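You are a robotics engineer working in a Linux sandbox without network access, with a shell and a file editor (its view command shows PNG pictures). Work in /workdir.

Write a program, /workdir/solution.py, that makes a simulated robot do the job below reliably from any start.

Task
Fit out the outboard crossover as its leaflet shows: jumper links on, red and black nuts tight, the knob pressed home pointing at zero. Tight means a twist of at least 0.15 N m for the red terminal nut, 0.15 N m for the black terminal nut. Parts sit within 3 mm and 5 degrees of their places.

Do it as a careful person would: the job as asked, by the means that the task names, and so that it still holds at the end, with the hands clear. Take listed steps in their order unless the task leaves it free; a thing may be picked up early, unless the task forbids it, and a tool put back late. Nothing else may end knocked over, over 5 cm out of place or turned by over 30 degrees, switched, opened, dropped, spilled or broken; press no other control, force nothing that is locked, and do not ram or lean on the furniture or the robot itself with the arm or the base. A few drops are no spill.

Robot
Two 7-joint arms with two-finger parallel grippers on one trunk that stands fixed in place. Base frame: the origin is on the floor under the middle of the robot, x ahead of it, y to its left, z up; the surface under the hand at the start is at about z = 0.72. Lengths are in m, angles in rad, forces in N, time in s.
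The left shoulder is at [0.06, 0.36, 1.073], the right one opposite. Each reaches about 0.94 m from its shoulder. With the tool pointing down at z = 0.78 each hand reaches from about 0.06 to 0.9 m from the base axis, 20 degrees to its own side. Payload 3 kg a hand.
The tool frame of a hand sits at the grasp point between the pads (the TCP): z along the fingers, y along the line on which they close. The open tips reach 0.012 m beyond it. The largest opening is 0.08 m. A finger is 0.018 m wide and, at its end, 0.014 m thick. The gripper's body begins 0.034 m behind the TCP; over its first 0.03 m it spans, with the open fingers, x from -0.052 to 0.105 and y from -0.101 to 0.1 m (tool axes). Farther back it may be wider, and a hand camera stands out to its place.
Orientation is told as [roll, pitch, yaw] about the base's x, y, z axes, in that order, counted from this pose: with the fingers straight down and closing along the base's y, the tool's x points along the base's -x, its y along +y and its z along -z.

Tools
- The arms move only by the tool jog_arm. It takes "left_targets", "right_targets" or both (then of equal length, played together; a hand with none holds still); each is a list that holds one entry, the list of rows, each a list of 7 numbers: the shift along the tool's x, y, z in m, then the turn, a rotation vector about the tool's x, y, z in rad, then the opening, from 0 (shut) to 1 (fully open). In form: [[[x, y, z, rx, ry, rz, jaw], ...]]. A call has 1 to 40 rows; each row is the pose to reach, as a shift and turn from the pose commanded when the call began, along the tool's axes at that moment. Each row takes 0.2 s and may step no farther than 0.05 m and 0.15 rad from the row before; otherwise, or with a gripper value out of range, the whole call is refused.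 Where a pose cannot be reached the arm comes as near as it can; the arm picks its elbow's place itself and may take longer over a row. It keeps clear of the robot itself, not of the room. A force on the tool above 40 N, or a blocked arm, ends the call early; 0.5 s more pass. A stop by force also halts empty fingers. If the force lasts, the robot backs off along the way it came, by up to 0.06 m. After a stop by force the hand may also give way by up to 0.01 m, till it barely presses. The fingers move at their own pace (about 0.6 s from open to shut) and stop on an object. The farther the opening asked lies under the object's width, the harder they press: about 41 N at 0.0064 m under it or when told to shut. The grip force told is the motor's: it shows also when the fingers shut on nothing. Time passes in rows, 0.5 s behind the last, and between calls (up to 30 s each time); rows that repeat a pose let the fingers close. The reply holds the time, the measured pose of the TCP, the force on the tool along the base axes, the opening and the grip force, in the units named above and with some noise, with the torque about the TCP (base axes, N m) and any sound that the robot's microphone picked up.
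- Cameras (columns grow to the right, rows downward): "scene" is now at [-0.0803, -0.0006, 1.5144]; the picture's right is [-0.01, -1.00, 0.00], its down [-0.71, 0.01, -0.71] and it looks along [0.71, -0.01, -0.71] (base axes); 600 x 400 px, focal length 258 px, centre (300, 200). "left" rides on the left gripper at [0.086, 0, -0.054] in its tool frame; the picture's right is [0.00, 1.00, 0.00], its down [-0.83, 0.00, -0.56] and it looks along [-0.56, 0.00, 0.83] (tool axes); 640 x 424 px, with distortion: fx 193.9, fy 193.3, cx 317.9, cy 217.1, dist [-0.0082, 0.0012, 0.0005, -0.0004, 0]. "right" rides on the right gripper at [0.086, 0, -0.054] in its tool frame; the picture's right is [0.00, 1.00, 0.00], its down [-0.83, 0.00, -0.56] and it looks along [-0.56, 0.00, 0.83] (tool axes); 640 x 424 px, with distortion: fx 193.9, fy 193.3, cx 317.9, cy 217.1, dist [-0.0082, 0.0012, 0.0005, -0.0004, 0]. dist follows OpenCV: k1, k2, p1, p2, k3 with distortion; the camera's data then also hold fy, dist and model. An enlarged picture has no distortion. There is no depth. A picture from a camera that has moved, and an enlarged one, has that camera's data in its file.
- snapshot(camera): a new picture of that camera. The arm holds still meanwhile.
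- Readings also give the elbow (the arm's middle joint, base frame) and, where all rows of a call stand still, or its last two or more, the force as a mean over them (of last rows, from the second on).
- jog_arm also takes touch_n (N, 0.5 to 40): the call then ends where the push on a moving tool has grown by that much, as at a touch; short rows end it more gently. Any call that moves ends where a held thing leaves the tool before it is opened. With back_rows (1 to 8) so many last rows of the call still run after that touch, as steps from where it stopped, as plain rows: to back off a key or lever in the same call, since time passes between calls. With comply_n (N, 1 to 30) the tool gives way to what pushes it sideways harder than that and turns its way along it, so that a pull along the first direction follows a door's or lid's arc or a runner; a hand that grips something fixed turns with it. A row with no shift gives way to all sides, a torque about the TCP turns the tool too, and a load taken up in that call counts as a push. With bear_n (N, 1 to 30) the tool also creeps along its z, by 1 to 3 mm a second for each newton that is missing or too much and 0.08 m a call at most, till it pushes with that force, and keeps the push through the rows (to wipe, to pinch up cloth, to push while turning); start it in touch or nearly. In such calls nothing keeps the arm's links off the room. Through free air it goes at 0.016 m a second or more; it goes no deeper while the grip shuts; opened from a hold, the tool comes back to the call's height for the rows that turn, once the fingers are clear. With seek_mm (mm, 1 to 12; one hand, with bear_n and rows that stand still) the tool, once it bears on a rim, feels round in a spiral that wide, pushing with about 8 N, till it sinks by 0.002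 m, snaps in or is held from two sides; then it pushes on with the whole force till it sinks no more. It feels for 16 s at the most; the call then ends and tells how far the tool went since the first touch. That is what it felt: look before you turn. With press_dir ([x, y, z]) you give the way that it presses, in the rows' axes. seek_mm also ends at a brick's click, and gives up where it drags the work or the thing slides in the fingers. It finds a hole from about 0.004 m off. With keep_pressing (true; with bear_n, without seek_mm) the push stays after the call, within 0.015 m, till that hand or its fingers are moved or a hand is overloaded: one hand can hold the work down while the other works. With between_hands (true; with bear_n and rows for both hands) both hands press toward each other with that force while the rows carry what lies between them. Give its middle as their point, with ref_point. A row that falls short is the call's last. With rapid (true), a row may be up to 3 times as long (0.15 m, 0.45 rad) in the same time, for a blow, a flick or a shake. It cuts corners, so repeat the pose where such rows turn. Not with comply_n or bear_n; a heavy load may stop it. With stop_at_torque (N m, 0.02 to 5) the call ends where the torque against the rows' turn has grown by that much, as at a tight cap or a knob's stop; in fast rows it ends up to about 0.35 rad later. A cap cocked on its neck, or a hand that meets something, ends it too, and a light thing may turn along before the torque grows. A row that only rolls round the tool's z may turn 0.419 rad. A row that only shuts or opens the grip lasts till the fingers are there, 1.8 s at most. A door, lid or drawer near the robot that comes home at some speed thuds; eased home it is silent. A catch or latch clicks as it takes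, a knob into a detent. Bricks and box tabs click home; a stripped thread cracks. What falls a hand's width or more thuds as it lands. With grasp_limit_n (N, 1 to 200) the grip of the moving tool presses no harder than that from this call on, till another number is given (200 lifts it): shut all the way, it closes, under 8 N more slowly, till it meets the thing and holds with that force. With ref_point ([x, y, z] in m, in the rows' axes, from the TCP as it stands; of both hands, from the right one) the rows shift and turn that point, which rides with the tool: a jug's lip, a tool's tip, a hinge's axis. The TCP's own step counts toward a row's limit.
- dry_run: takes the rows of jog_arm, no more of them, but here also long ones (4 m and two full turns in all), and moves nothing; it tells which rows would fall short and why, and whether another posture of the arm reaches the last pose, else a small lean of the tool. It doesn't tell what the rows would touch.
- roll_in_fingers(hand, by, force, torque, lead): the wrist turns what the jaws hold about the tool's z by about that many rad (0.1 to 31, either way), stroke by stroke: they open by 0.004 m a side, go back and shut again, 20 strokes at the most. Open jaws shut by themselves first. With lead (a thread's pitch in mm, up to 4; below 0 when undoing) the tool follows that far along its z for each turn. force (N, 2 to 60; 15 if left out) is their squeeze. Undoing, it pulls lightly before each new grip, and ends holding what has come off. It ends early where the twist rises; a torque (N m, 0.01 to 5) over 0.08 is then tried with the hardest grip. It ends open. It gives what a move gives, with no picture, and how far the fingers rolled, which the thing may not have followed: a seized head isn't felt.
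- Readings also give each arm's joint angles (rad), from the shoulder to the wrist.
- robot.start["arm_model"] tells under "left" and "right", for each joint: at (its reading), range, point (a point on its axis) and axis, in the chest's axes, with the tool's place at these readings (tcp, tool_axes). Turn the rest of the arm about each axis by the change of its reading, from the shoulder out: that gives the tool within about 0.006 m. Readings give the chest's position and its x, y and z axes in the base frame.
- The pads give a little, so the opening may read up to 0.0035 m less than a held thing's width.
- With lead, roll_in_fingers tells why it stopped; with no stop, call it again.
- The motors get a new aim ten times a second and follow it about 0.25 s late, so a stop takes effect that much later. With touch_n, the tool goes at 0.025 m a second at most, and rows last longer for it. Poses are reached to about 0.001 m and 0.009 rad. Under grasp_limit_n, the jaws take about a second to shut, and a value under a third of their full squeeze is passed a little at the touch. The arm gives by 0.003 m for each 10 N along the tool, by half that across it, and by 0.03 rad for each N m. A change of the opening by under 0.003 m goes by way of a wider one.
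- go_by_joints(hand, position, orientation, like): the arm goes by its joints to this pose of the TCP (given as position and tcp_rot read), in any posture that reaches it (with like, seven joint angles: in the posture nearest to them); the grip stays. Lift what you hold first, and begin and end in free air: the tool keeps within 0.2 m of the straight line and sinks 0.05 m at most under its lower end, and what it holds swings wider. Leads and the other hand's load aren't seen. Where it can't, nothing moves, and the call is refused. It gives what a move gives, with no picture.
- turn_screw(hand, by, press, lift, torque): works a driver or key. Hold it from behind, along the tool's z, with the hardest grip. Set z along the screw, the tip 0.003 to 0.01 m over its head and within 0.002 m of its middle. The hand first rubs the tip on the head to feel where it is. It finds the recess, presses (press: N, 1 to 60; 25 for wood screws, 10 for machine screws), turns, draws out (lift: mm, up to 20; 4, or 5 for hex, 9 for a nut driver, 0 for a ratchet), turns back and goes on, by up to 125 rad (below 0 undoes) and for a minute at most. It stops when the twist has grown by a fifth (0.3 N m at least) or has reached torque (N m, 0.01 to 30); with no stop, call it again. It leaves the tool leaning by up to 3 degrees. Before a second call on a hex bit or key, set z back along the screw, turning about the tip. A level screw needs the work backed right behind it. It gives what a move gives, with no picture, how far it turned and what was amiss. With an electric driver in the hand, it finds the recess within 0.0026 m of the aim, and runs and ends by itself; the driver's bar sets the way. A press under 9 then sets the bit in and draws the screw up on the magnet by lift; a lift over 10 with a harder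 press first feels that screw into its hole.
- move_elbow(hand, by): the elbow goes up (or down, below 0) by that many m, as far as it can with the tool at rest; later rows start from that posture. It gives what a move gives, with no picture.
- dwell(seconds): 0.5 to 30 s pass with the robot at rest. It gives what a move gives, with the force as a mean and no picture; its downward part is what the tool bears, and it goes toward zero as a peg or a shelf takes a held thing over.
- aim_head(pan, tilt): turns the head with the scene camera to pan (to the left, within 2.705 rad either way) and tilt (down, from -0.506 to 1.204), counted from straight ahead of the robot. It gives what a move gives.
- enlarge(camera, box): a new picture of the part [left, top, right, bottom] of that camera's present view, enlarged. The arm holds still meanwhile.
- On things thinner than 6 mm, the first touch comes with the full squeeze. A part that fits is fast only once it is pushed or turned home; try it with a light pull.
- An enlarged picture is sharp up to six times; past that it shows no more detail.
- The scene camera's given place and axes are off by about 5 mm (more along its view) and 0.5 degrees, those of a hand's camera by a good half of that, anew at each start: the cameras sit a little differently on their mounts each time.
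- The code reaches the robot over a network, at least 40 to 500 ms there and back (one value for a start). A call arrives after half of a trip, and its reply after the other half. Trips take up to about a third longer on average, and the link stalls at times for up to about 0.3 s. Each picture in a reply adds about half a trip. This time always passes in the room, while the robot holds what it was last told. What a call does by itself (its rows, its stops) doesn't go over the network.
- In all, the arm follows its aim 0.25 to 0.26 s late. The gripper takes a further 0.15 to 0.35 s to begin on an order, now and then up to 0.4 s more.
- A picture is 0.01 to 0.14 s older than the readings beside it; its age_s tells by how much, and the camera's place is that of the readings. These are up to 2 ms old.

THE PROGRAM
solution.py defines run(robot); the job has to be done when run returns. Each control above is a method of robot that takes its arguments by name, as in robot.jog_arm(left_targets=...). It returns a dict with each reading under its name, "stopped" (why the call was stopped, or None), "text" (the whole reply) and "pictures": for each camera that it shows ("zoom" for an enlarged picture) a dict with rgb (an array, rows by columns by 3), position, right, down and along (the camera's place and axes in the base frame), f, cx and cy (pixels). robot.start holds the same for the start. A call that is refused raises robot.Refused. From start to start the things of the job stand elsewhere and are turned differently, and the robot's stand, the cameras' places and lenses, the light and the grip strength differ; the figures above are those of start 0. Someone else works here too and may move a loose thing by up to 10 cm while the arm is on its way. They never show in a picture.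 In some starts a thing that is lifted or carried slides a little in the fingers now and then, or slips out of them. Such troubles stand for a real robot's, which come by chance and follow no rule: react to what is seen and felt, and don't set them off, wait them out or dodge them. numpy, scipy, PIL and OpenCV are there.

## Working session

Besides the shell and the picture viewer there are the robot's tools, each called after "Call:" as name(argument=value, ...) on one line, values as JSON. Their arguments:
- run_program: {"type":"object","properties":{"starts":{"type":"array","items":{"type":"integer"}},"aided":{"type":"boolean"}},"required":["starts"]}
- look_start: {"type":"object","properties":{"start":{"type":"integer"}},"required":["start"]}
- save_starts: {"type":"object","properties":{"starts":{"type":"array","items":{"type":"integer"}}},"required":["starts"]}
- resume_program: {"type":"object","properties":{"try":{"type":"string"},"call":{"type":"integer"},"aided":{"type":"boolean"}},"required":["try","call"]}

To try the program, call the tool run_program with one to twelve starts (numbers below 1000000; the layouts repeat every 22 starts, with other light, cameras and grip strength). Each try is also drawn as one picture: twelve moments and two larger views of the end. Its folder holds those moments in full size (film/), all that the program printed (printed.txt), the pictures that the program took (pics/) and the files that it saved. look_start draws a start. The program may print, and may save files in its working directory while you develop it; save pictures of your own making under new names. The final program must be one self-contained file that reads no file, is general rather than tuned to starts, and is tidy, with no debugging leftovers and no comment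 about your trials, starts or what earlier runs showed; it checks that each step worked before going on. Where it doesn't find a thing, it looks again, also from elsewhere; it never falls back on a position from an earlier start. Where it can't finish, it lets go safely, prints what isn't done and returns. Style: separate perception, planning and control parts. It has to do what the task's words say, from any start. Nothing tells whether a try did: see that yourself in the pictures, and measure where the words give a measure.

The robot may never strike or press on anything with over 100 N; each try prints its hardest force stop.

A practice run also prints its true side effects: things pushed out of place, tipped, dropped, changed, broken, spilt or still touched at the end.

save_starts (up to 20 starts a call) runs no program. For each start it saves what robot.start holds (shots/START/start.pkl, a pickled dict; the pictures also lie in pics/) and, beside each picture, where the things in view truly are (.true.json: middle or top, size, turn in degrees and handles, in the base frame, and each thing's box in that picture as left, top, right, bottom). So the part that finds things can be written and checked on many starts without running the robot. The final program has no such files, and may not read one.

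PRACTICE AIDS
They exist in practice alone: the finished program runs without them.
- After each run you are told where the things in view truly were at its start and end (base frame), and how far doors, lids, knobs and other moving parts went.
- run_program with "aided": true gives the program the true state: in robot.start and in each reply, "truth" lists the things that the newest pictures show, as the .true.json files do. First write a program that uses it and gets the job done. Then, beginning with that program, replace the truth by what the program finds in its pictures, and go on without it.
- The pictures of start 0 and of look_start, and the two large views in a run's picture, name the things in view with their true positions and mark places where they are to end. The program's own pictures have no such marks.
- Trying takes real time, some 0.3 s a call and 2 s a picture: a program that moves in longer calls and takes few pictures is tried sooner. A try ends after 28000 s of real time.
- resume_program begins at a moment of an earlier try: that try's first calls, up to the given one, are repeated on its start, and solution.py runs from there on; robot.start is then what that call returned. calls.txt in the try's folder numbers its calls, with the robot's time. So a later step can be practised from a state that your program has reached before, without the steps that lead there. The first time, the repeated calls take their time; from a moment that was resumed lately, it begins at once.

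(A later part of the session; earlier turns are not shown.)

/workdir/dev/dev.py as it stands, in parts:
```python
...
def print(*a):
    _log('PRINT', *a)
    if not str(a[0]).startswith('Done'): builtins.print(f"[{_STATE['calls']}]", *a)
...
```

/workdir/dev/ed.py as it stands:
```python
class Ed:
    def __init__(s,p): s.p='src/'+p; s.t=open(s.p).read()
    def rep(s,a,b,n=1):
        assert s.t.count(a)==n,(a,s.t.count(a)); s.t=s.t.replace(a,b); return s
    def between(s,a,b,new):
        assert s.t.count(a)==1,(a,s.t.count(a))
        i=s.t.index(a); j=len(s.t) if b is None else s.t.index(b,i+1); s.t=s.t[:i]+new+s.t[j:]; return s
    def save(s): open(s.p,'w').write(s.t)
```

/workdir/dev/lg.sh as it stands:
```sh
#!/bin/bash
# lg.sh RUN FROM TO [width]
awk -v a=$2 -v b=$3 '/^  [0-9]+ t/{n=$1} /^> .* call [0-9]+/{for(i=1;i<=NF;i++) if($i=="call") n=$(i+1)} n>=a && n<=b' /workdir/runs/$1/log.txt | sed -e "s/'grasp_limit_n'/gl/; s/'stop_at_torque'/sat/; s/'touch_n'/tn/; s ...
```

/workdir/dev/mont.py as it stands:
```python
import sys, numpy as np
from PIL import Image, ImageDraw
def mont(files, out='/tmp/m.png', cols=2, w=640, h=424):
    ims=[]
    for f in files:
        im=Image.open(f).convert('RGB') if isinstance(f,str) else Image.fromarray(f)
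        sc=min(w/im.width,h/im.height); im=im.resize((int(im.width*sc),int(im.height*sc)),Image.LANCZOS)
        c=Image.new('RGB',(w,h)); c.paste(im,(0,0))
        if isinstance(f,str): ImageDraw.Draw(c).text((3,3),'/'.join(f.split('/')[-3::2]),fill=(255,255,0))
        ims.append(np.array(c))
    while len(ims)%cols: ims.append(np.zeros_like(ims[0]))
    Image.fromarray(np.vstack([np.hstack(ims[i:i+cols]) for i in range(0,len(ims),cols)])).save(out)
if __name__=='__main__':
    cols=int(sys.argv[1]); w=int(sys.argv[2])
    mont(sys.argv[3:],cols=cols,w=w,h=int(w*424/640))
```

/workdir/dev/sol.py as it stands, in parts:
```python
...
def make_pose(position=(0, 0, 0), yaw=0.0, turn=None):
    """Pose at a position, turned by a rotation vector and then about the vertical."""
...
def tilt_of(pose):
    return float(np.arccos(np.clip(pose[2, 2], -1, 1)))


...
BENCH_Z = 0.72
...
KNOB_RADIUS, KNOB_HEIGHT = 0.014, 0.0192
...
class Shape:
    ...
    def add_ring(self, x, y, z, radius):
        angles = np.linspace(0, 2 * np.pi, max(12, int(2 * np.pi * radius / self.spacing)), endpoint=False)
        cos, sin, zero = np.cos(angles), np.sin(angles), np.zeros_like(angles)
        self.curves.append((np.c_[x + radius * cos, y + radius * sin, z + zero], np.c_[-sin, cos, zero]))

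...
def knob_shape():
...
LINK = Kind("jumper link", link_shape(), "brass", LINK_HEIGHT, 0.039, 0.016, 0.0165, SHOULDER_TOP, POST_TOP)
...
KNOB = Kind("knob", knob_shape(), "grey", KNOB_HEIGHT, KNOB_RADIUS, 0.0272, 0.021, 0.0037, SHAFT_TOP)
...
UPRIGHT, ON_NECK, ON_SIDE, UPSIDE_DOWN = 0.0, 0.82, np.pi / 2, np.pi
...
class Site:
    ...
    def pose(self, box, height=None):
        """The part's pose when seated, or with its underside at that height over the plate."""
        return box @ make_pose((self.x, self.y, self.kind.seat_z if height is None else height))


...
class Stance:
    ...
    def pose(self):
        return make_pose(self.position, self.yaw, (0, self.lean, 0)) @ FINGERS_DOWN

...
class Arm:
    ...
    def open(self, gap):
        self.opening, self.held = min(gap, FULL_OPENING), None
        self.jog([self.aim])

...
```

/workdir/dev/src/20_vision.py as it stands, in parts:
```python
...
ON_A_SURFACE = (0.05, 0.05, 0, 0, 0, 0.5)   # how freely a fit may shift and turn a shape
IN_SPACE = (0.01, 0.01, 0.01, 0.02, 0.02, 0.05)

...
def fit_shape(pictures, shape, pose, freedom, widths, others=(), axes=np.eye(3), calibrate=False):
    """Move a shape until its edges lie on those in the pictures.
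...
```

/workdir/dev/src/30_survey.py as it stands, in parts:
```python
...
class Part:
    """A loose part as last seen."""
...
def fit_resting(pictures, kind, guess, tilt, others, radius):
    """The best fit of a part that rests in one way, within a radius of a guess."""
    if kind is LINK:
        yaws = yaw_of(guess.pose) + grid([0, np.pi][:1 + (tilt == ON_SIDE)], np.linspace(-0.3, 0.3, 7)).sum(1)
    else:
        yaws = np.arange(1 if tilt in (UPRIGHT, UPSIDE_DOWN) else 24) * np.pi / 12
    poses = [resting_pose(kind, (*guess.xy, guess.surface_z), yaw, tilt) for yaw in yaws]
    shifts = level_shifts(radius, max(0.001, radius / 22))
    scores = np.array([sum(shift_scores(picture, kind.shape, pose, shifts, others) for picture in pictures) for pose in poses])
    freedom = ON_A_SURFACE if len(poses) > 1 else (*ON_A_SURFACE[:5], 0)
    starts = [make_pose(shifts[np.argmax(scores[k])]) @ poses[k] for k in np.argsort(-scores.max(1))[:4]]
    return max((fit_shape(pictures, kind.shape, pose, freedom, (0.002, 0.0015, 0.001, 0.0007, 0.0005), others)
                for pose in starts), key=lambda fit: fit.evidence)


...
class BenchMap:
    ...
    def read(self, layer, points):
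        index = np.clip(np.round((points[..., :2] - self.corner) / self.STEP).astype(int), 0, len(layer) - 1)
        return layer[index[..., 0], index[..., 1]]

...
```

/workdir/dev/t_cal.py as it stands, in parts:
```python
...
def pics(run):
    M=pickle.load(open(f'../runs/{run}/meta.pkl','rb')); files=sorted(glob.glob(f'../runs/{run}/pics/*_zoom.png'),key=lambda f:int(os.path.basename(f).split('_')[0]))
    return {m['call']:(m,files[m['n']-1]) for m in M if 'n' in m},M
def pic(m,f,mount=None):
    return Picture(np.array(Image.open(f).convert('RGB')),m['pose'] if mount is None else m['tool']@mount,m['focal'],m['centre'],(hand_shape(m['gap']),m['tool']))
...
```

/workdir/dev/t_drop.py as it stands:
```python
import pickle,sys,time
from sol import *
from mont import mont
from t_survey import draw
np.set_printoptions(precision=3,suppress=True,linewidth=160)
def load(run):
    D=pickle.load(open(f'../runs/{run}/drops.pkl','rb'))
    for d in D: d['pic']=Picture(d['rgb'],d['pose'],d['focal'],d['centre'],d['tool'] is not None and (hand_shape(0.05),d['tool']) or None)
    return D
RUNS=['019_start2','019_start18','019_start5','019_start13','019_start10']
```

View /tmp/o.png

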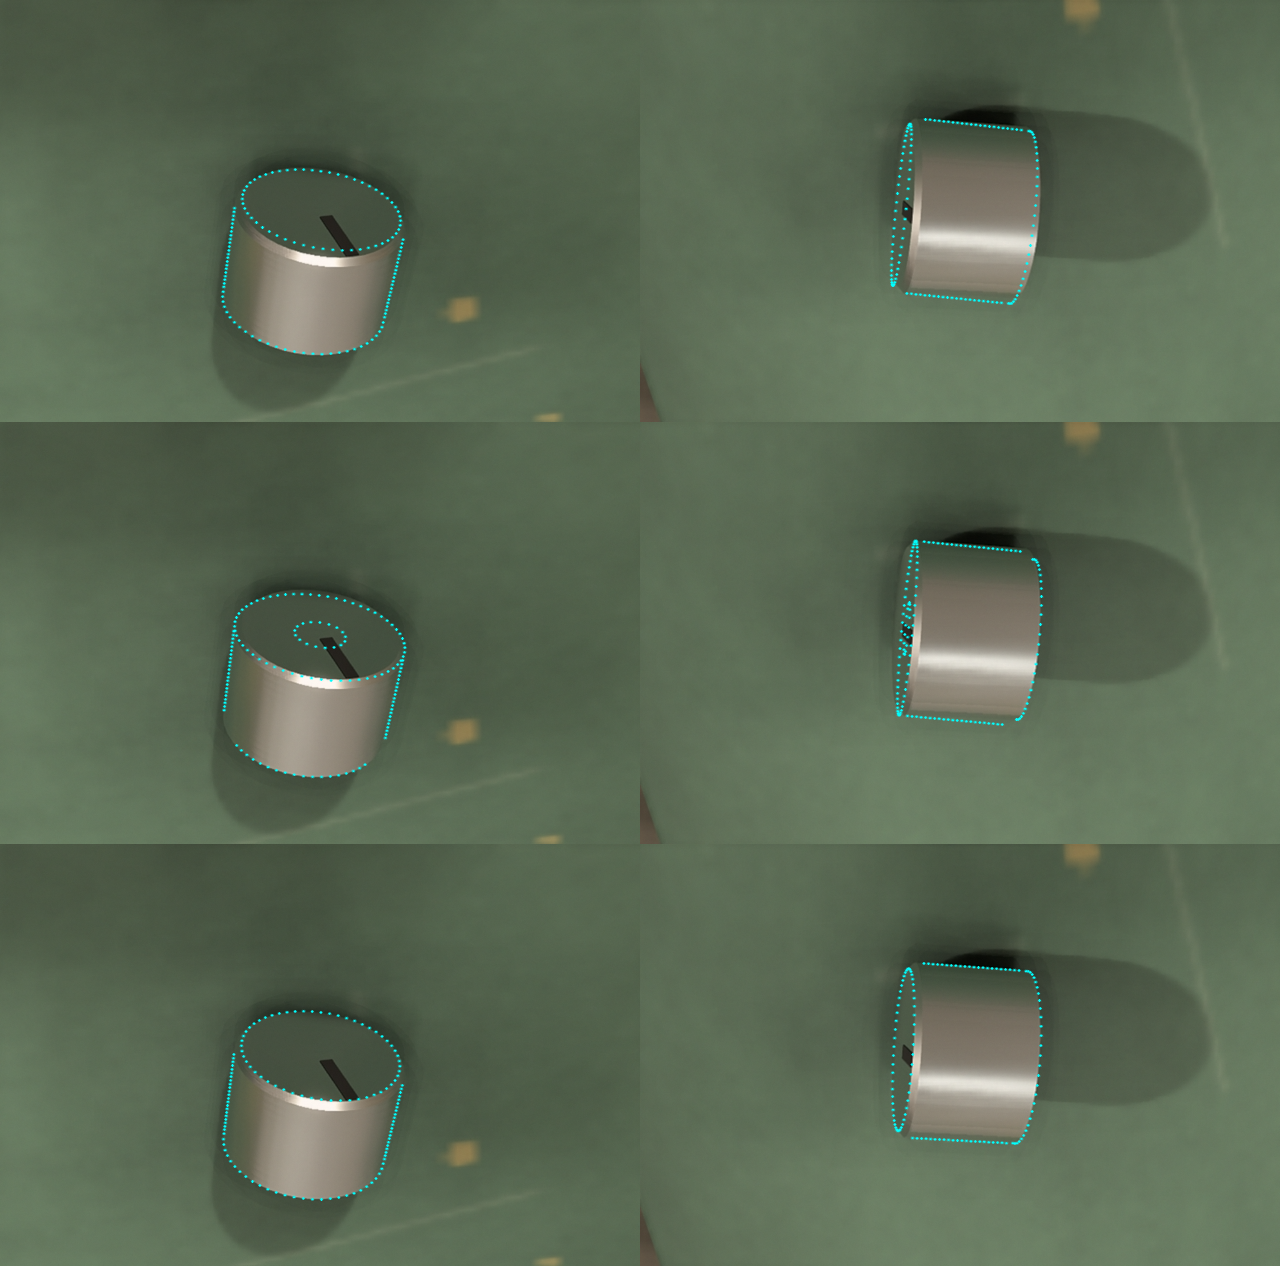

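```bash
cd /workdir/dev; ./lg.sh 020_start0 755 790 170 | grep -v "fit " | head -50; for c in 884 1039 1196; do echo ...; ./lg.sh 020_start0 $((c-8)) $c 200 | sed 's/np.float64//g; s/array//' | grep -v "^>" | tail -9; done
```

```text
> recover [] call 755 real 964
> survey [] call 755 real 964
 756 t1703 l n0 GO p[577.5 299.8 838.2] y-1.71 l-0.00 q0.0 gap80.0 g0 F[0.5, -0.3, 0.5] T0.0 
 757 t1706 l n8 p[ 578.5 298.3 1064.1] y-1.71 l0.00 q0.0 gap80.0 g0 F[-0.8, -0.2, 0.1] T0.0 
 758 t1709 l n0 GO p[ 380.4 330.4 1129.8] y0.00 l0.00 q0.0 gap80.0 g0 F[0.2, 0.0, 0.7] T0.04 
> read_scene [] call 763 real 971
 = read_scene box [719.8 107.5 778. ] yaw -55.4 tilt 0.0 leaflet [977.1 28.2 720. ] yaw -14.0 tilt 0.0 
> search_parts [] call 763 real 972
 764 t1718 l n0 GO p[ 747.5 107.3 1064.5] y-0.35 l0.00 q0.0 gap80.0 g0 F[0.1, 0.0, 0.9] T-0.03 
 765 t1720 l n6 p[748. 108.1 907.8] y-0.35 l-0.00 q0.0 gap80.0 g0 F[0.2, -0.8, 0.4] T0.01 
 = find_on_box knob [0.6542 0.1477 0.7876]
 = plan_action left knob the knob goal None at [0.6542 0.1477 0.799 ] y0.00 l0 w0.0272 play0.016
> examine ['left', 'knob'] call 769 real 984
 770 t1733 l n5 p[654.2 150.7 860.5] y0.00 l0.00 q-0.1 gap80.0 g0 F[0.1, -0.2, -0.3] T0.02 
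 771 t1734 l n2 p[654.3 150.6 860.5] y0.00 l0.00 q-0.1 gap80.0 g0 F[-0.3, 0.2, 0.0] T0.0 
 772 t1736 l n2 p[654.3 147.5 856.7] y0.00 l-0.01 q-0.1 gap80.0 g0 F[-0.7, -1.1, 0.3] T-0.02 
 = measure_part 1 views black nut s0.78 mid [657.5 147.5 789.7] yaw -74 tilt 90
 775 t1742 l n6 p[654.1 146. 856.2] y-1.60 l0.01 q0.2 gap80.0 g0 F[-1.0, 0.4, -0.6] T0.01 
 = measure_part 2 views black nut s0.69 mid [658.8 147.6 789.7] yaw 104 tilt 90
 = plan_action left black nut None goal (array([0.5688, 0.2676, 0.7377]), np.float64(0.25), 0.0) at [0.6588 0.1476 0.7957] y0.25 l0 w0.02 play0.016
> move_part ['left', ''] call 777 real 995
> pick_up ['left', 'black nut'] call 777 real 995
 778 t1752 l n18 p[658.4 144.3 822.9] y0.25 l-0.01 q-0.1 gap35.8 g0 F[-0.1, 0.1, -0.4] T0.03 
 779 t1754 l n2 p[658.4 144.3 823.1] y0.25 l-0.01 q-0.1 gap35.8 g0 F[-0.8, -0.3, -0.4] T0.0 
 780 t1755 l n2 p[658.9 147.4 825.8] y0.25 l0.00 q-0.1 gap35.8 g0 F[0.0, -0.4, 0.4] T-0.01 
 781 t1758 l n9 {tn: 5.0} p[658.9 148.6 795.6] y0.25 l0.00 q-0.1 gap35.8 g0 F[-0.3, -0.2, 0.4] T0.01 
 782 t1759 l n2 p[658.9 148.6 795.5] y0.25 l0.00 q-0.1 gap35.8 g0 F[0.5, -0.3, 1.1] T0.01 
 783 t1761 l n2 p[658.9 148.6 795.5] y0.25 l0.00 q-0.1 gap35.8 g0 F[-0.3, -0.2, 0.4] T-0.01 
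 784 t1762 l n2 p[658.9 147.2 795.8] y0.25 l0.00 q-0.1 gap35.8 g0 F[-1.3, 0.2, 0.5] T0.02 
 785 t1764 l n1 {gl: 200} p[658.6 146.9 795.9] y0.27 l0.01 q-0.1 gap23.6 g41 F[-0.9, -2.4, 1.5] T0.59 
 786 t1766 l n3 p[658.6 146.8 795.9] y0.26 l0.01 q-0.1 gap23.5 g41 F[-0.2, -2.7, -0.3] T0.53 
PRINT Trying again: the fingers stopped at 24 mm instead of 20 mm.
> recover [] call 786 real 1004
 787 t1768 l n1 p[659.4 147.1 796.2] y0.26 l-0.00 q-0.1 gap33.4 g0 F[-0.3, -0.9, 0.4] T0.01 
 788 t1769 l n3 p[658.4 146. 837.3] y0.26 l-0.00 q-0.1 gap33.4 g0 F[-0.8, 0.1, -0.2] T0.0 
> survey [] call 788 real 1005
 789 t1772 l n8 p[ 660.4 147.5 1063.8] y0.26 l-0.00 q-0.1 gap33.4 g0 F[0.6, 0.2, 0.3] T0.03 
 790 t1774 l n0 GO p[ 379.9 330.1 1130. ] y0.00 l-0.00 q0.0 gap33.4 g0 F[-0.5, -0.1, -0.5] T0.04 
...
 = measure_part 2 views knob s0.55 mid [587.4 315.5 734. ] yaw 3 tilt 90
 = plan_action left knob None goal (([0.592 , 0.3157, 0.7402]), (-3.09), (0.75)) at [0.592 0.3157 0.7394] y-3.09 l-0.45 w0.0272 play0.016
 879 t1988 l n0 GO p[578. 315.4 837.8] y-1.69 l0.00 q-0.0 gap79.8 g0 F[0.7, 0.2, -0.4] T0.04 
 880 t1993 l n19 p[604.3 315.7 765.3] y-3.09 l-0.45 q0.2 gap43.0 g0 F[-0.1, -0.5, -0.4] T-0.01 
 881 t1996 l n9 {tn: 5.0} p[592. 315.5 739.6] y-3.09 l-0.45 q0.2 gap43.0 g0 F[-0.2, -0.7, 0.3] T-0.02 
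 882 t1997 l n2 p[592. 315.4 739.6] y-3.09 l-0.45 q0.2 gap43.0 g0 F[-0.7, -0.4, 0.7] T0.0 
 883 t1999 l n1 {gl: 200} p[591.9 315.4 739.4] y-3.09 l-0.45 q0.2 gap26.3 g41 F[0.7, 0.0, 0.3] T0.01 
 884 t2003 l n13 p[591.6 315.3 752.1] y-3.09 l0.75 q0.8 gap0.0 g32 F[0.7, -1.7, -1.2] T-0.01 
PRINT Trying again: the knob slipped out of the fingers.
...
 1032 t2370 l n6 p[602.3 317.3 838. ] y-1.79 l0.00 q0.3 gap79.9 g0 F[0.1, -0.4, -0.5] T-0.02 
 = measure_part 2 views knob s0.95 mid [594.9 318.3 729.6] yaw -0 tilt 180
 = plan_action left knob None goal (([0.5923, 0.3183, 0.7415]), (0.0), (0.75)) at [0.5923 0.3183 0.7377] y0.00 l-0.45 w0.0272 play0.016
 1035 t2381 l n22 p[579.6 318.6 764.8] y0.00 l-0.45 q-0.1 gap42.8 g0 F[-1.0, -0.2, 0.1] T-0.01 
 1036 t2384 l n9 {tn: 5.0} p[592.1 318.6 737.6] y0.00 l-0.45 q-0.1 gap42.8 g0 F[0.2, -0.6, 0.1] T0.02 
 1037 t2385 l n2 p[592.2 318.6 737.7] y0.00 l-0.45 q-0.1 gap42.8 g0 F[-0.3, 0.0, 0.3] T0.02 
 1038 t2387 l n1 {gl: 200} p[592. 318.5 738.1] y0.00 l-0.45 q-0.1 gap25.4 g41 F[1.1, 0.0, 2.1] T0.01 
 1039 t2390 l n13 p[592.2 318.1 755.5] y-0.00 l0.16 q0.1 gap0.0 g30 F[-0.4, 0.1, -0.5] T0.0 STOP 8 the held thing left the tool 
PRINT Trying again: the knob slipped out of the fingers.
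...
 1189 t2751 l n6 p[610.9 335.3 837.6] y-1.56 l-0.00 q0.3 gap80.1 g0 F[-1.1, -0.2, 0.6] T-0.03 
 = measure_part 2 views knob s0.91 mid [605.9 335.6 729.6] yaw -0 tilt 180
 = plan_action left knob None goal (([0.6033, 0.3356, 0.7415]), (0.0), (0.75)) at [0.6033 0.3356 0.7377] y0.00 l-0.45 w0.0272 play0.016
 1192 t2760 l n20 p[589.4 335.6 763. ] y0.00 l-0.45 q-0.1 gap43.0 g0 F[0.2, -0.1, 0.4] T-0.02 
 1193 t2763 l n9 {tn: 5.0} p[602.9 335.6 737.6] y0.00 l-0.45 q-0.1 gap43.0 g0 F[0.1, 0.3, -0.2] T0.01 
 1194 t2765 l n2 p[603. 335.6 737.7] y0.00 l-0.45 q-0.1 gap43.0 g0 F[-0.4, 1.5, 0.3] T0.02 
 1195 t2767 l n1 {gl: 200} p[603. 335.6 738.2] y0.00 l-0.45 q-0.1 gap25.2 g41 F[0.0, -0.8, 2.1] T-0.04 
 1196 t2769 l n13 p[603.3 335.1 754.4] y0.00 l0.19 q0.1 gap0.1 g22 F[0.5, 0.6, -0.8] T-0.03 STOP 8 the held thing left the tool 
PRINT Trying again: the knob slipped out of the fingers.
```

```bash
cd /workdir/dev; cat t_rest.py; python3 - <<'E'
from t_drop import *
D=load(RUNS[0])
for d in D[:8]: print({k:(v if k not in('rgb','pic','pose','tool') else '..') for k,v in d.items() if k!='truth'}, d['truth'] if len(str(d['truth']))<300 else str(d['truth'])[:300])
E
cat exp2.py | head -80; ls
```

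```text
from t_drop import *
rng=np.random.default_rng(0)
K={'jumper link':LINK,'red terminal nut':RED_NUT,'black terminal nut':BLACK_NUT,'treble knob':KNOB}
n=0; ims=[]
for r in RUNS:
    c=[d for d in load(r) if d['tag']=='close']
    for a,b in zip(c[::2],c[1::2]):
        t=a['truth']; kind=K[t['name']]; z=PLATE_Z if t['centre'][2]>PLATE_Z else BENCH_Z
        g=Part(kind,make_pose((*(t['centre'][:2]+rng.uniform(-.004,.004,2)),z),np.radians(t['yaw'])+np.pi/2+rng.uniform(-.2,.2)))
        if kind is LINK:
            f=[p for p in find_parts(a['pic'],a['box']) if length(p.xy-t['centre'][:2])<0.02]; 
            if f: g=f[0]
            else: print('no blob')
        o=f"{n} {kind.colour} t{t.get('tilt',0)} "
        for pics in ([a['pic']],[b['pic']],[a['pic'],b['pic']]):
            t0=time.time()
            fs=[fit_resting(pics,kind,g,tilt,[(BOX,a['box'])],0.008) for tilt in (0,ON_SIDE,np.pi)]
            k=int(np.argmax([f.evidence for f in fs])); p=Part(kind,fs[k].pose)
            o+='| '+' '.join(f"{f.support:.2f}/{f.evidence:.0f}"+'*'*(f is fs[k]) for f in fs)+f" e{length(p.xy-t['centre'][:2])*1000:.1f} "+('BAD ' if abs(k*90-t.get('tilt',0))>20 else '')+(f"y{np.degrees(yaw_of(p.pose)):.0f} " if k==1 else '')
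        print(o,f"{time.time()-t0:.1f}s"); n+=1
        if t.get('tilt',0)>20: ims.append(draw(a['pic'],[(kind.shape,p.pose)])[60:-60,150:-150])
mont(ims,cols=5,w=300,h=270)
def run(robot):
    job=Job(robot); job.survey(); W=job.world
    arm=job.take('left')
    def meas():
        job.travel(arm, job.view_stance(arm, W.box[:3,3], PLATE_Z+0.1)); job.track_box(arm); job.track_box(arm); return W.box.copy()
    b0=meas()
    # mode, post, pull angle, distance, lean
    tests=[('along',(BLACK_X,POST_Y),np.pi,0.05,0.0),('along',(BLACK_X,-POST_Y),0.0,0.05,0.0),('hook',(BLACK_X,-POST_Y),np.pi,0.05,0.3),('along',(RED_X,POST_Y),0.0,0.05,0.0),
           ('hook',(BLACK_X,POST_Y),np.pi,0.05,0.55),('hook',(BLACK_X,POST_Y),0.0,0.05,0.0),('shoulder',(BLACK_X,POST_Y),np.pi,0.05,0.0),('across',(BLACK_X,-POST_Y),0.0,0.05,0.0),('along',(RED_X,-POST_Y),np.pi,0.05,0.0)]
    for mode,post,ang,dist,lean in tests:
      try:
        d=np.r_[heading(ang),0]; P=transform(b0,(*post,0))
        if mode=='along':
            s=stance_at('left',P+(0,0,0.0205),ang+np.pi/2 if ang==0 else ang-np.pi/2); s=stance_at('left',s.position,-np.pi/2)
            job.close_in(arm,Grasp('left',s,2*POST_RADIUS,False,0))
        elif mode=='across':
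            s=stance_at('left',P+(0,0,0.0205),0); job.close_in(arm,Grasp('left',s,2*POST_RADIUS,False,0))
        elif mode=='shoulder':
            s=stance_at('left',P+(0,0,0.0132),0); job.close_in(arm,Grasp('left',s,0.0195,False,0))
        else:
            s=stance_at('left',P,0 if lean==0 else np.pi,lean)
            low=transform(s.pose,finger_points(0))
            tip=low[np.argsort(low[:,2])[:18]]
            s=s.shifted(z=PLATE_Z+0.0075-low[:,2].min()).shifted(*(-(0.016+0.004*lean)*d))
            arm.opening=0.0
            job.travel(arm,s.shifted(z=0.03)); hit=arm.feel(s,5)
            if hit: print('hit',arm.error(s))
        extra=0.003 if mode=='hook' else 0
        g=s.shifted(*((dist+extra)*d))
        st=arm.follow([s.shifted(*(0.02*d))],0.004); f1=arm.read('contact_force'),arm.gap
        st=arm.follow([g],0.006); f2=arm.read('contact_force'),arm.gap; e=(arm.pose[:3,3]-g.position)*1000
        back=g.shifted(*(-0.005*d)); arm.follow([back],0.004)
        if mode!='hook': arm.open(arm.gap+0.016)
        arm.move(back.shifted(*(-0.003*d)), back.shifted(*(-0.003*d)).shifted(z=0.03),step=0.01)
        W.box=make_pose(dist*d)@W.box; b1=meas()
        P1=transform(b1,(*post,0)); r=b0[:3,3]-P
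        print(mode,ang,lean,st,f1,f2,'lag',e.round(1),'post moved',((P1-P)*1000).round(1),'turn %.1f'%np.degrees(wrap(yaw_of(b1)-yaw_of(b0))),'r along %.1f across %.1f'%(r@d*1000,np.cross(d,r)[2]*1000))
        b0=b1
      except Trouble as e:
        print(mode,'TROUBLE',e); job.recover(); b0=meas()
base.py
build.sh
collect.py
dev.py
e1.py
e2.py
e3.py
e4.py
e5.py
e6.py
e7.py
e8.py
e9.py
ed.py
exp1.py
exp2.py
exp3.py
lg.sh
meas.py
meas2.py
meas3.py
meas4.py
meas5.py
mont.py
show.sh
sol.py
src
t_cal.py
t_drop.py
t_plan.py
t_rest.py
t_survey.py
truths.pyTraceback (most recent call last):
  File "<stdin>", line 3, in <module>
KeyError: 'truth'
```

```bash
cd /workdir/runs; for r in 01[34]_* 020_*; do grep -B3 -E "PRINT Trying again: the .* (slipped|turned)" $r/log.txt | grep -E "^  [0-9]+ t|PRINT" | grep -B1 PRINT | grep -v '^--' | cut -c1-130 | sed "s/^/$r /" ; done | sed 's/  */ /g' | awk '/PRINT/{print prev " <<" $0; next}{prev=$0}' | sed -E 's/F\[.*\] T[-0-9.]+//; s/<<.*PRINT Trying again: the//'
```

```text
013_start14 144 t210 r n18 p[ 787.3 -119.5 838.1] y0.90 l-0.004 gap0.2 g30  stopped in row 11 (right hand): the hel  red nut slipped out of the fingers.
014_start0 93 t165 l n18 p[787.9 274.2 838.9] y0.26 l-0.002 gap0.2 g32  stopped in row 8 (left hand): the held th  jumper link slipped out of the fingers.
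014_start0 485 t965 l n17 p[666.3 135.5 838.1] y-1.56 l-0.000 gap0.0 g32  stopped in row 12 (left hand): the hel  knob slipped out of the fingers.
014_start1 102 t147 l n19 p[747. 126. 839.1] y-1.04 l0.003 gap0.0 g23  stopped in row 13 (left hand): the held th  jumper link slipped out of the fingers.
014_start1 190 t265 l n19 p[710.4 65.4 836.6] y-1.06 l-0.004 gap0.0 g24  stopped in row 14 (left hand): the held   jumper link slipped out of the fingers.
014_start1 220 t307 l n16 p[761. 167.2 838.5] y-0.58 l0.002 gap0.0 g21  stopped in row 7 (left hand): the held th  jumper link slipped out of the fingers.
014_start1 220 t307 l n16 p[761. 167.2 838.5] y-0.58 l0.002 gap0.0 g21  stopped in row 7 (left hand): the held th  knob has turned in the fingers.
014_start7 29 t49 r n16 p[513.8 18.1 838.2] y2.65 l0.000 gap0.1 g27  stopped in row 15 (right hand): the held thi  jumper link slipped out of the fingers.
020_start0 315 t667 r n23 p[666.9 -11.1 795.8] y1.06 l0.00 q0.2 gap0.1 g32  stopped in row 10 (right hand): the he  black nut slipped out of the fingers.
020_start0 498 t1071 l n31 p[648.3 178.6 838.4] y-1.17 l0.00 q0.2 gap0.2 g32  stopped in row 13 (left hand): the he  knob slipped out of the fingers.
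020_start0 884 t2003 l n13 p[591.6 315.3 752.1] y-3.09 l0.75 q0.8 gap0.0 g32    knob slipped out of the fingers.
020_start0 1039 t2390 l n13 p[592.2 318.1 755.5] y-0.00 l0.16 q0.1 gap0.0 g30  stopped in row 8 (left hand): the he  knob slipped out of the fingers.
020_start0 1196 t2769 l n13 p[603.3 335.1 754.4] y0.00 l0.19 q0.1 gap0.1 g22  stopped in row 8 (left hand): the he  knob slipped out of the fingers.
020_start14 29 t47 l n17 p[700.4 95.9 830.3] y-1.62 l-0.00 q0.1 gap0.0 g30  stopped in row 11 (left hand): the hel  jumper link slipped out of the fingers.
020_start14 47 t74 l n19 p[788.6 151. 769.4] y-1.76 l-0.00 q0.0 gap0.0 g30  stopped in row 8 (left hand): the held   jumper link slipped out of the fingers.
```

```bash
cd /workdir/dev; python3 - <<'E'
from ed import Ed
Ed('20_vision.py').rep("""IN_SPACE = (0.01""","""LYING = (0.05, 0.05, 0.001, 0.06, 0.06, 0.5)
IN_SPACE = (0.01""").save()
Ed('30_survey.py').rep("""    freedom = ON_A_SURFACE if len(poses) > 1 else (*ON_A_SURFACE[:5], 0)
""","""    freedom = LYING if tilt not in (UPRIGHT, UPSIDE_DOWN) else ON_A_SURFACE if kind is LINK else (*ON_A_SURFACE[:5], 0)
""").save()
E
./build.sh lib
cat > t_knob.py <<'E'
from t_cal import *
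import re,sol
P,M=pics('020_start0'); L=open('../runs/020_start0/log.txt').read().split('\n')
calls=sorted(P); cases=[]; last=0
for l in L:
    m=re.match(r'  (\d+) t',l)
    if m: last=int(m.group(1))
    m=re.search(r'2 views knob s\S+ mid \[\s*(\S+)\s+(\S+)\s+734.*yaw (\S+) tilt 90',l)
    if m: cases.append((last+2,float(m.group(1))/1e3,float(m.group(2))/1e3))
sh=knob_shape(); sh.add_ring(0,0,KNOB_HEIGHT-0.0012,KNOB_RADIUS); K2=replace(KNOB,shape=sh)
for c,x,y in cases[::2]:
    i=calls.index(c); ps=[pic(*P[k]) for k in calls[i-1:i+1]]; o=f'{c} '
    for K in (KNOB,K2):
        f=fit_resting(ps,K,Part(K,make_pose((x,y,BENCH_Z))),ON_SIDE,[],0.008)
        g=fit_shape(ps,K.shape,f.pose@make_pose((0,0,KNOB_HEIGHT),turn=(0,np.pi,0)),LYING,(0.002,0.0015,0.001,0.0007,0.0005))
        o+=' | '+'  '.join(f"{q.support:.2f}/{q.evidence:.0f} dir{np.degrees(np.arctan2(q.pose[1,2],q.pose[0,2])):.0f} t{np.degrees(tilt_of(q.pose)):.0f}" for q in (f,g))
    print(o)
E
python3 t_knob.py
```

```text
526  | 0.79/48 dir166 t86  0.50/-29 dir-13 t91 | 0.75/49 dir166 t86  0.48/-41 dir-13 t90
574  | 0.73/31 dir180 t86  0.55/-11 dir0 t92 | 0.69/29 dir179 t86  0.54/-17 dir0 t93
635  | 0.76/37 dir-180 t87  0.56/-10 dir1 t91 | 0.72/36 dir-180 t86  0.50/-30 dir0 t91
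695  | 0.76/41 dir179 t86  0.57/-6 dir-0 t91 | 0.70/35 dir179 t86  0.47/-37 dir-1 t91
755  | 0.74/32 dir-180 t86  0.57/-7 dir1 t91 | 0.71/33 dir-180 t86  0.47/-38 dir1 t91
878  | 0.79/49 dir-180 t86  0.62/4 dir1 t91 | 0.65/17 dir180 t86  0.51/-27 dir1 t91
944  | 0.80/52 dir178 t86  0.65/12 dir-2 t91 | 0.80/66 dir178 t86  0.56/-13 dir-2 t92
989  | 0.88/64 dir-180 t87  0.65/12 dir1 t92 | 0.84/72 dir-180 t86  0.54/-18 dir1 t92
1071  | 0.87/69 dir179 t86  0.69/22 dir-1 t91 | 0.83/76 dir179 t86  0.61/3 dir-1 t92
1136  | 0.84/61 dir-180 t86  0.59/-2 dir1 t92 | 0.81/71 dir-180 t86  0.57/-12 dir1 t92
1232  | 0.83/58 dir178 t86  0.70/28 dir-1 t91 | 0.81/68 dir178 t86  0.61/3 dir-1 t91
1292  | 0.82/57 dir178 t86  0.67/21 dir-1 t91 | 0.80/65 dir178 t86  0.60/-1 dir-1 t91
1354  | 0.84/62 dir-180 t86  0.63/7 dir1 t92 | 0.84/78 dir-180 t86  0.63/12 dir1 t92
1422  | 0.77/43 dir179 t86  0.63/8 dir-0 t92 | 0.74/46 dir179 t86  0.55/-18 dir-0 t91
1488  | 0.82/56 dir-179 t86  0.61/3 dir2 t92 | 0.80/67 dir-179 t86  0.52/-28 dir1 t93
1551  | 0.64/11 dir-180 t86  0.61/4 dir1 t91 | 0.65/15 dir-180 t86  0.54/-20 dir1 t91
```

```bash
cd /workdir/dev; cat > t_knob2.py <<'E'
from t_cal import *
sh=knob_shape(); sh.add_ring(0,0,KNOB_HEIGHT-0.0012,KNOB_RADIUS)
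for run in sorted(os.listdir('../runs')):
    if run[:3] not in('014','020'): continue
    P,M=pics(run); seen={}
    for m in M:
        if m.get('fit')=='knob' and m['call'] in P and tilt_of(m['pose'])<0.1 and m['support']>0.6: 
            if m['call'] not in seen or m['support']>seen[m['call']]['support']: seen[m['call']]=m
    o=run[4:]
    for c,m in list(seen.items())[-3:]:
        p=pic(*P[c]); fr=(0.002,0.002,0.0 if m['pose'][2,3]<0.73 else 0.002,0,0,0)
        a,b=[fit_shape([p],s,m['pose'],fr,(0.0015,0.001,0.0007,0.0005)) for s in (KNOB.shape,sh)]
        o+=f" | z{m['pose'][2,3]:.3f} {a.support:.2f} {b.support:.2f} {((b.pose-a.pose)[:3,3]*1000).round(2)}"
    print(o)
E
python3 t_knob2.py
```

```text
start0 | z0.720 0.94 0.92 [-0.06  0.05  0.  ]
start1
start11 | z0.720 0.86 0.91 [-0.05 -0.04  0.  ] | z0.806 0.94 0.93 [-0.   -0.    0.03] | z0.781 0.94 0.91 [-0.01 -0.05  0.1 ]
start12 | z0.720 0.94 0.91 [-0.03  0.03  0.  ] | z0.806 0.96 0.97 [ 0.07 -0.   -0.02] | z0.781 0.97 0.95 [-0.02  0.01  0.05]
start2 | z0.720 0.83 0.82 [-0.04 -0.03  0.  ] | z0.806 0.99 0.89 [-0.03  0.02 -0.01] | z0.781 0.78 0.78 [-0.04  0.01 -0.04]
start3 | z0.720 0.97 0.93 [-0.01  0.01  0.  ] | z0.806 0.89 0.88 [0.01 0.02 0.02] | z0.781 0.96 0.97 [-0.01 -0.04  0.09]
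start4 | z0.720 0.84 0.79 [0.   0.01 0.  ] | z0.806 1.00 0.96 [-0.03  0.01  0.  ] | z0.781 0.75 0.77 [0.03 0.02 0.11]
start5 | z0.720 0.82 0.84 [-0.06  0.    0.  ] | z0.806 0.87 0.90 [ 0.02 -0.01  0.03] | z0.781 0.96 0.95 [-0.02  0.01  0.05]
start6 | z0.805 0.96 0.93 [-0.04 -0.02 -0.01] | z0.805 0.99 0.95 [-0.03 -0.02 -0.  ] | z0.781 0.82 0.83 [-0.02 -0.01  0.  ]
start7 | z0.720 0.94 0.91 [-0.02 -0.02  0.  ] | z0.804 0.87 0.90 [0.   0.02 0.04] | z0.781 0.90 0.91 [ 0.   -0.02  0.06]
start8 | z0.720 0.79 0.81 [0. 0. 0.] | z0.808 0.93 0.92 [0.02 0.02 0.01] | z0.781 0.90 0.92 [-0.01 -0.01  0.05]
start9 | z0.720 0.89 0.87 [-0.01  0.02  0.  ] | z0.807 0.91 0.84 [-0.   -0.01  0.02] | z0.806 0.87 0.84 [-0.04 -0.01  0.  ]
start0 | z0.720 0.70 0.76 [-0.24 -0.08  0.  ] | z0.720 0.68 0.74 [-0.17 -0.08  0.  ] | z0.720 0.68 0.76 [-0.18 -0.07  0.  ]
start1 | z0.720 0.88 0.89 [-0.02  0.01  0.  ] | z0.807 0.91 0.85 [-0.04 -0.02 -0.01] | z0.781 0.71 0.72 [0.03 0.01 0.09]
start10 | z0.720 0.89 0.90 [-0.07 -0.05  0.  ] | z0.805 0.73 0.77 [0.03 0.01 0.01] | z0.781 0.90 0.92 [-0.02 -0.01  0.08]
start14 | z0.720 0.93 0.91 [-0.04  0.    0.  ] | z0.806 0.76 0.80 [-0.01 -0.02  0.02] | z0.781 0.71 0.70 [-0.01  0.03  0.06]
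start3 | z0.804 0.89 0.89 [-0.    0.01  0.02] | z0.805 0.94 0.94 [0.01 0.01 0.02] | z0.781 0.88 0.87 [-0.01 -0.02  0.07]
start7 | z0.720 0.94 0.89 [-0.   -0.01  0.  ] | z0.805 0.91 0.91 [0.   0.02 0.02] | z0.781 0.93 0.92 [-0.   -0.02  0.06]
```

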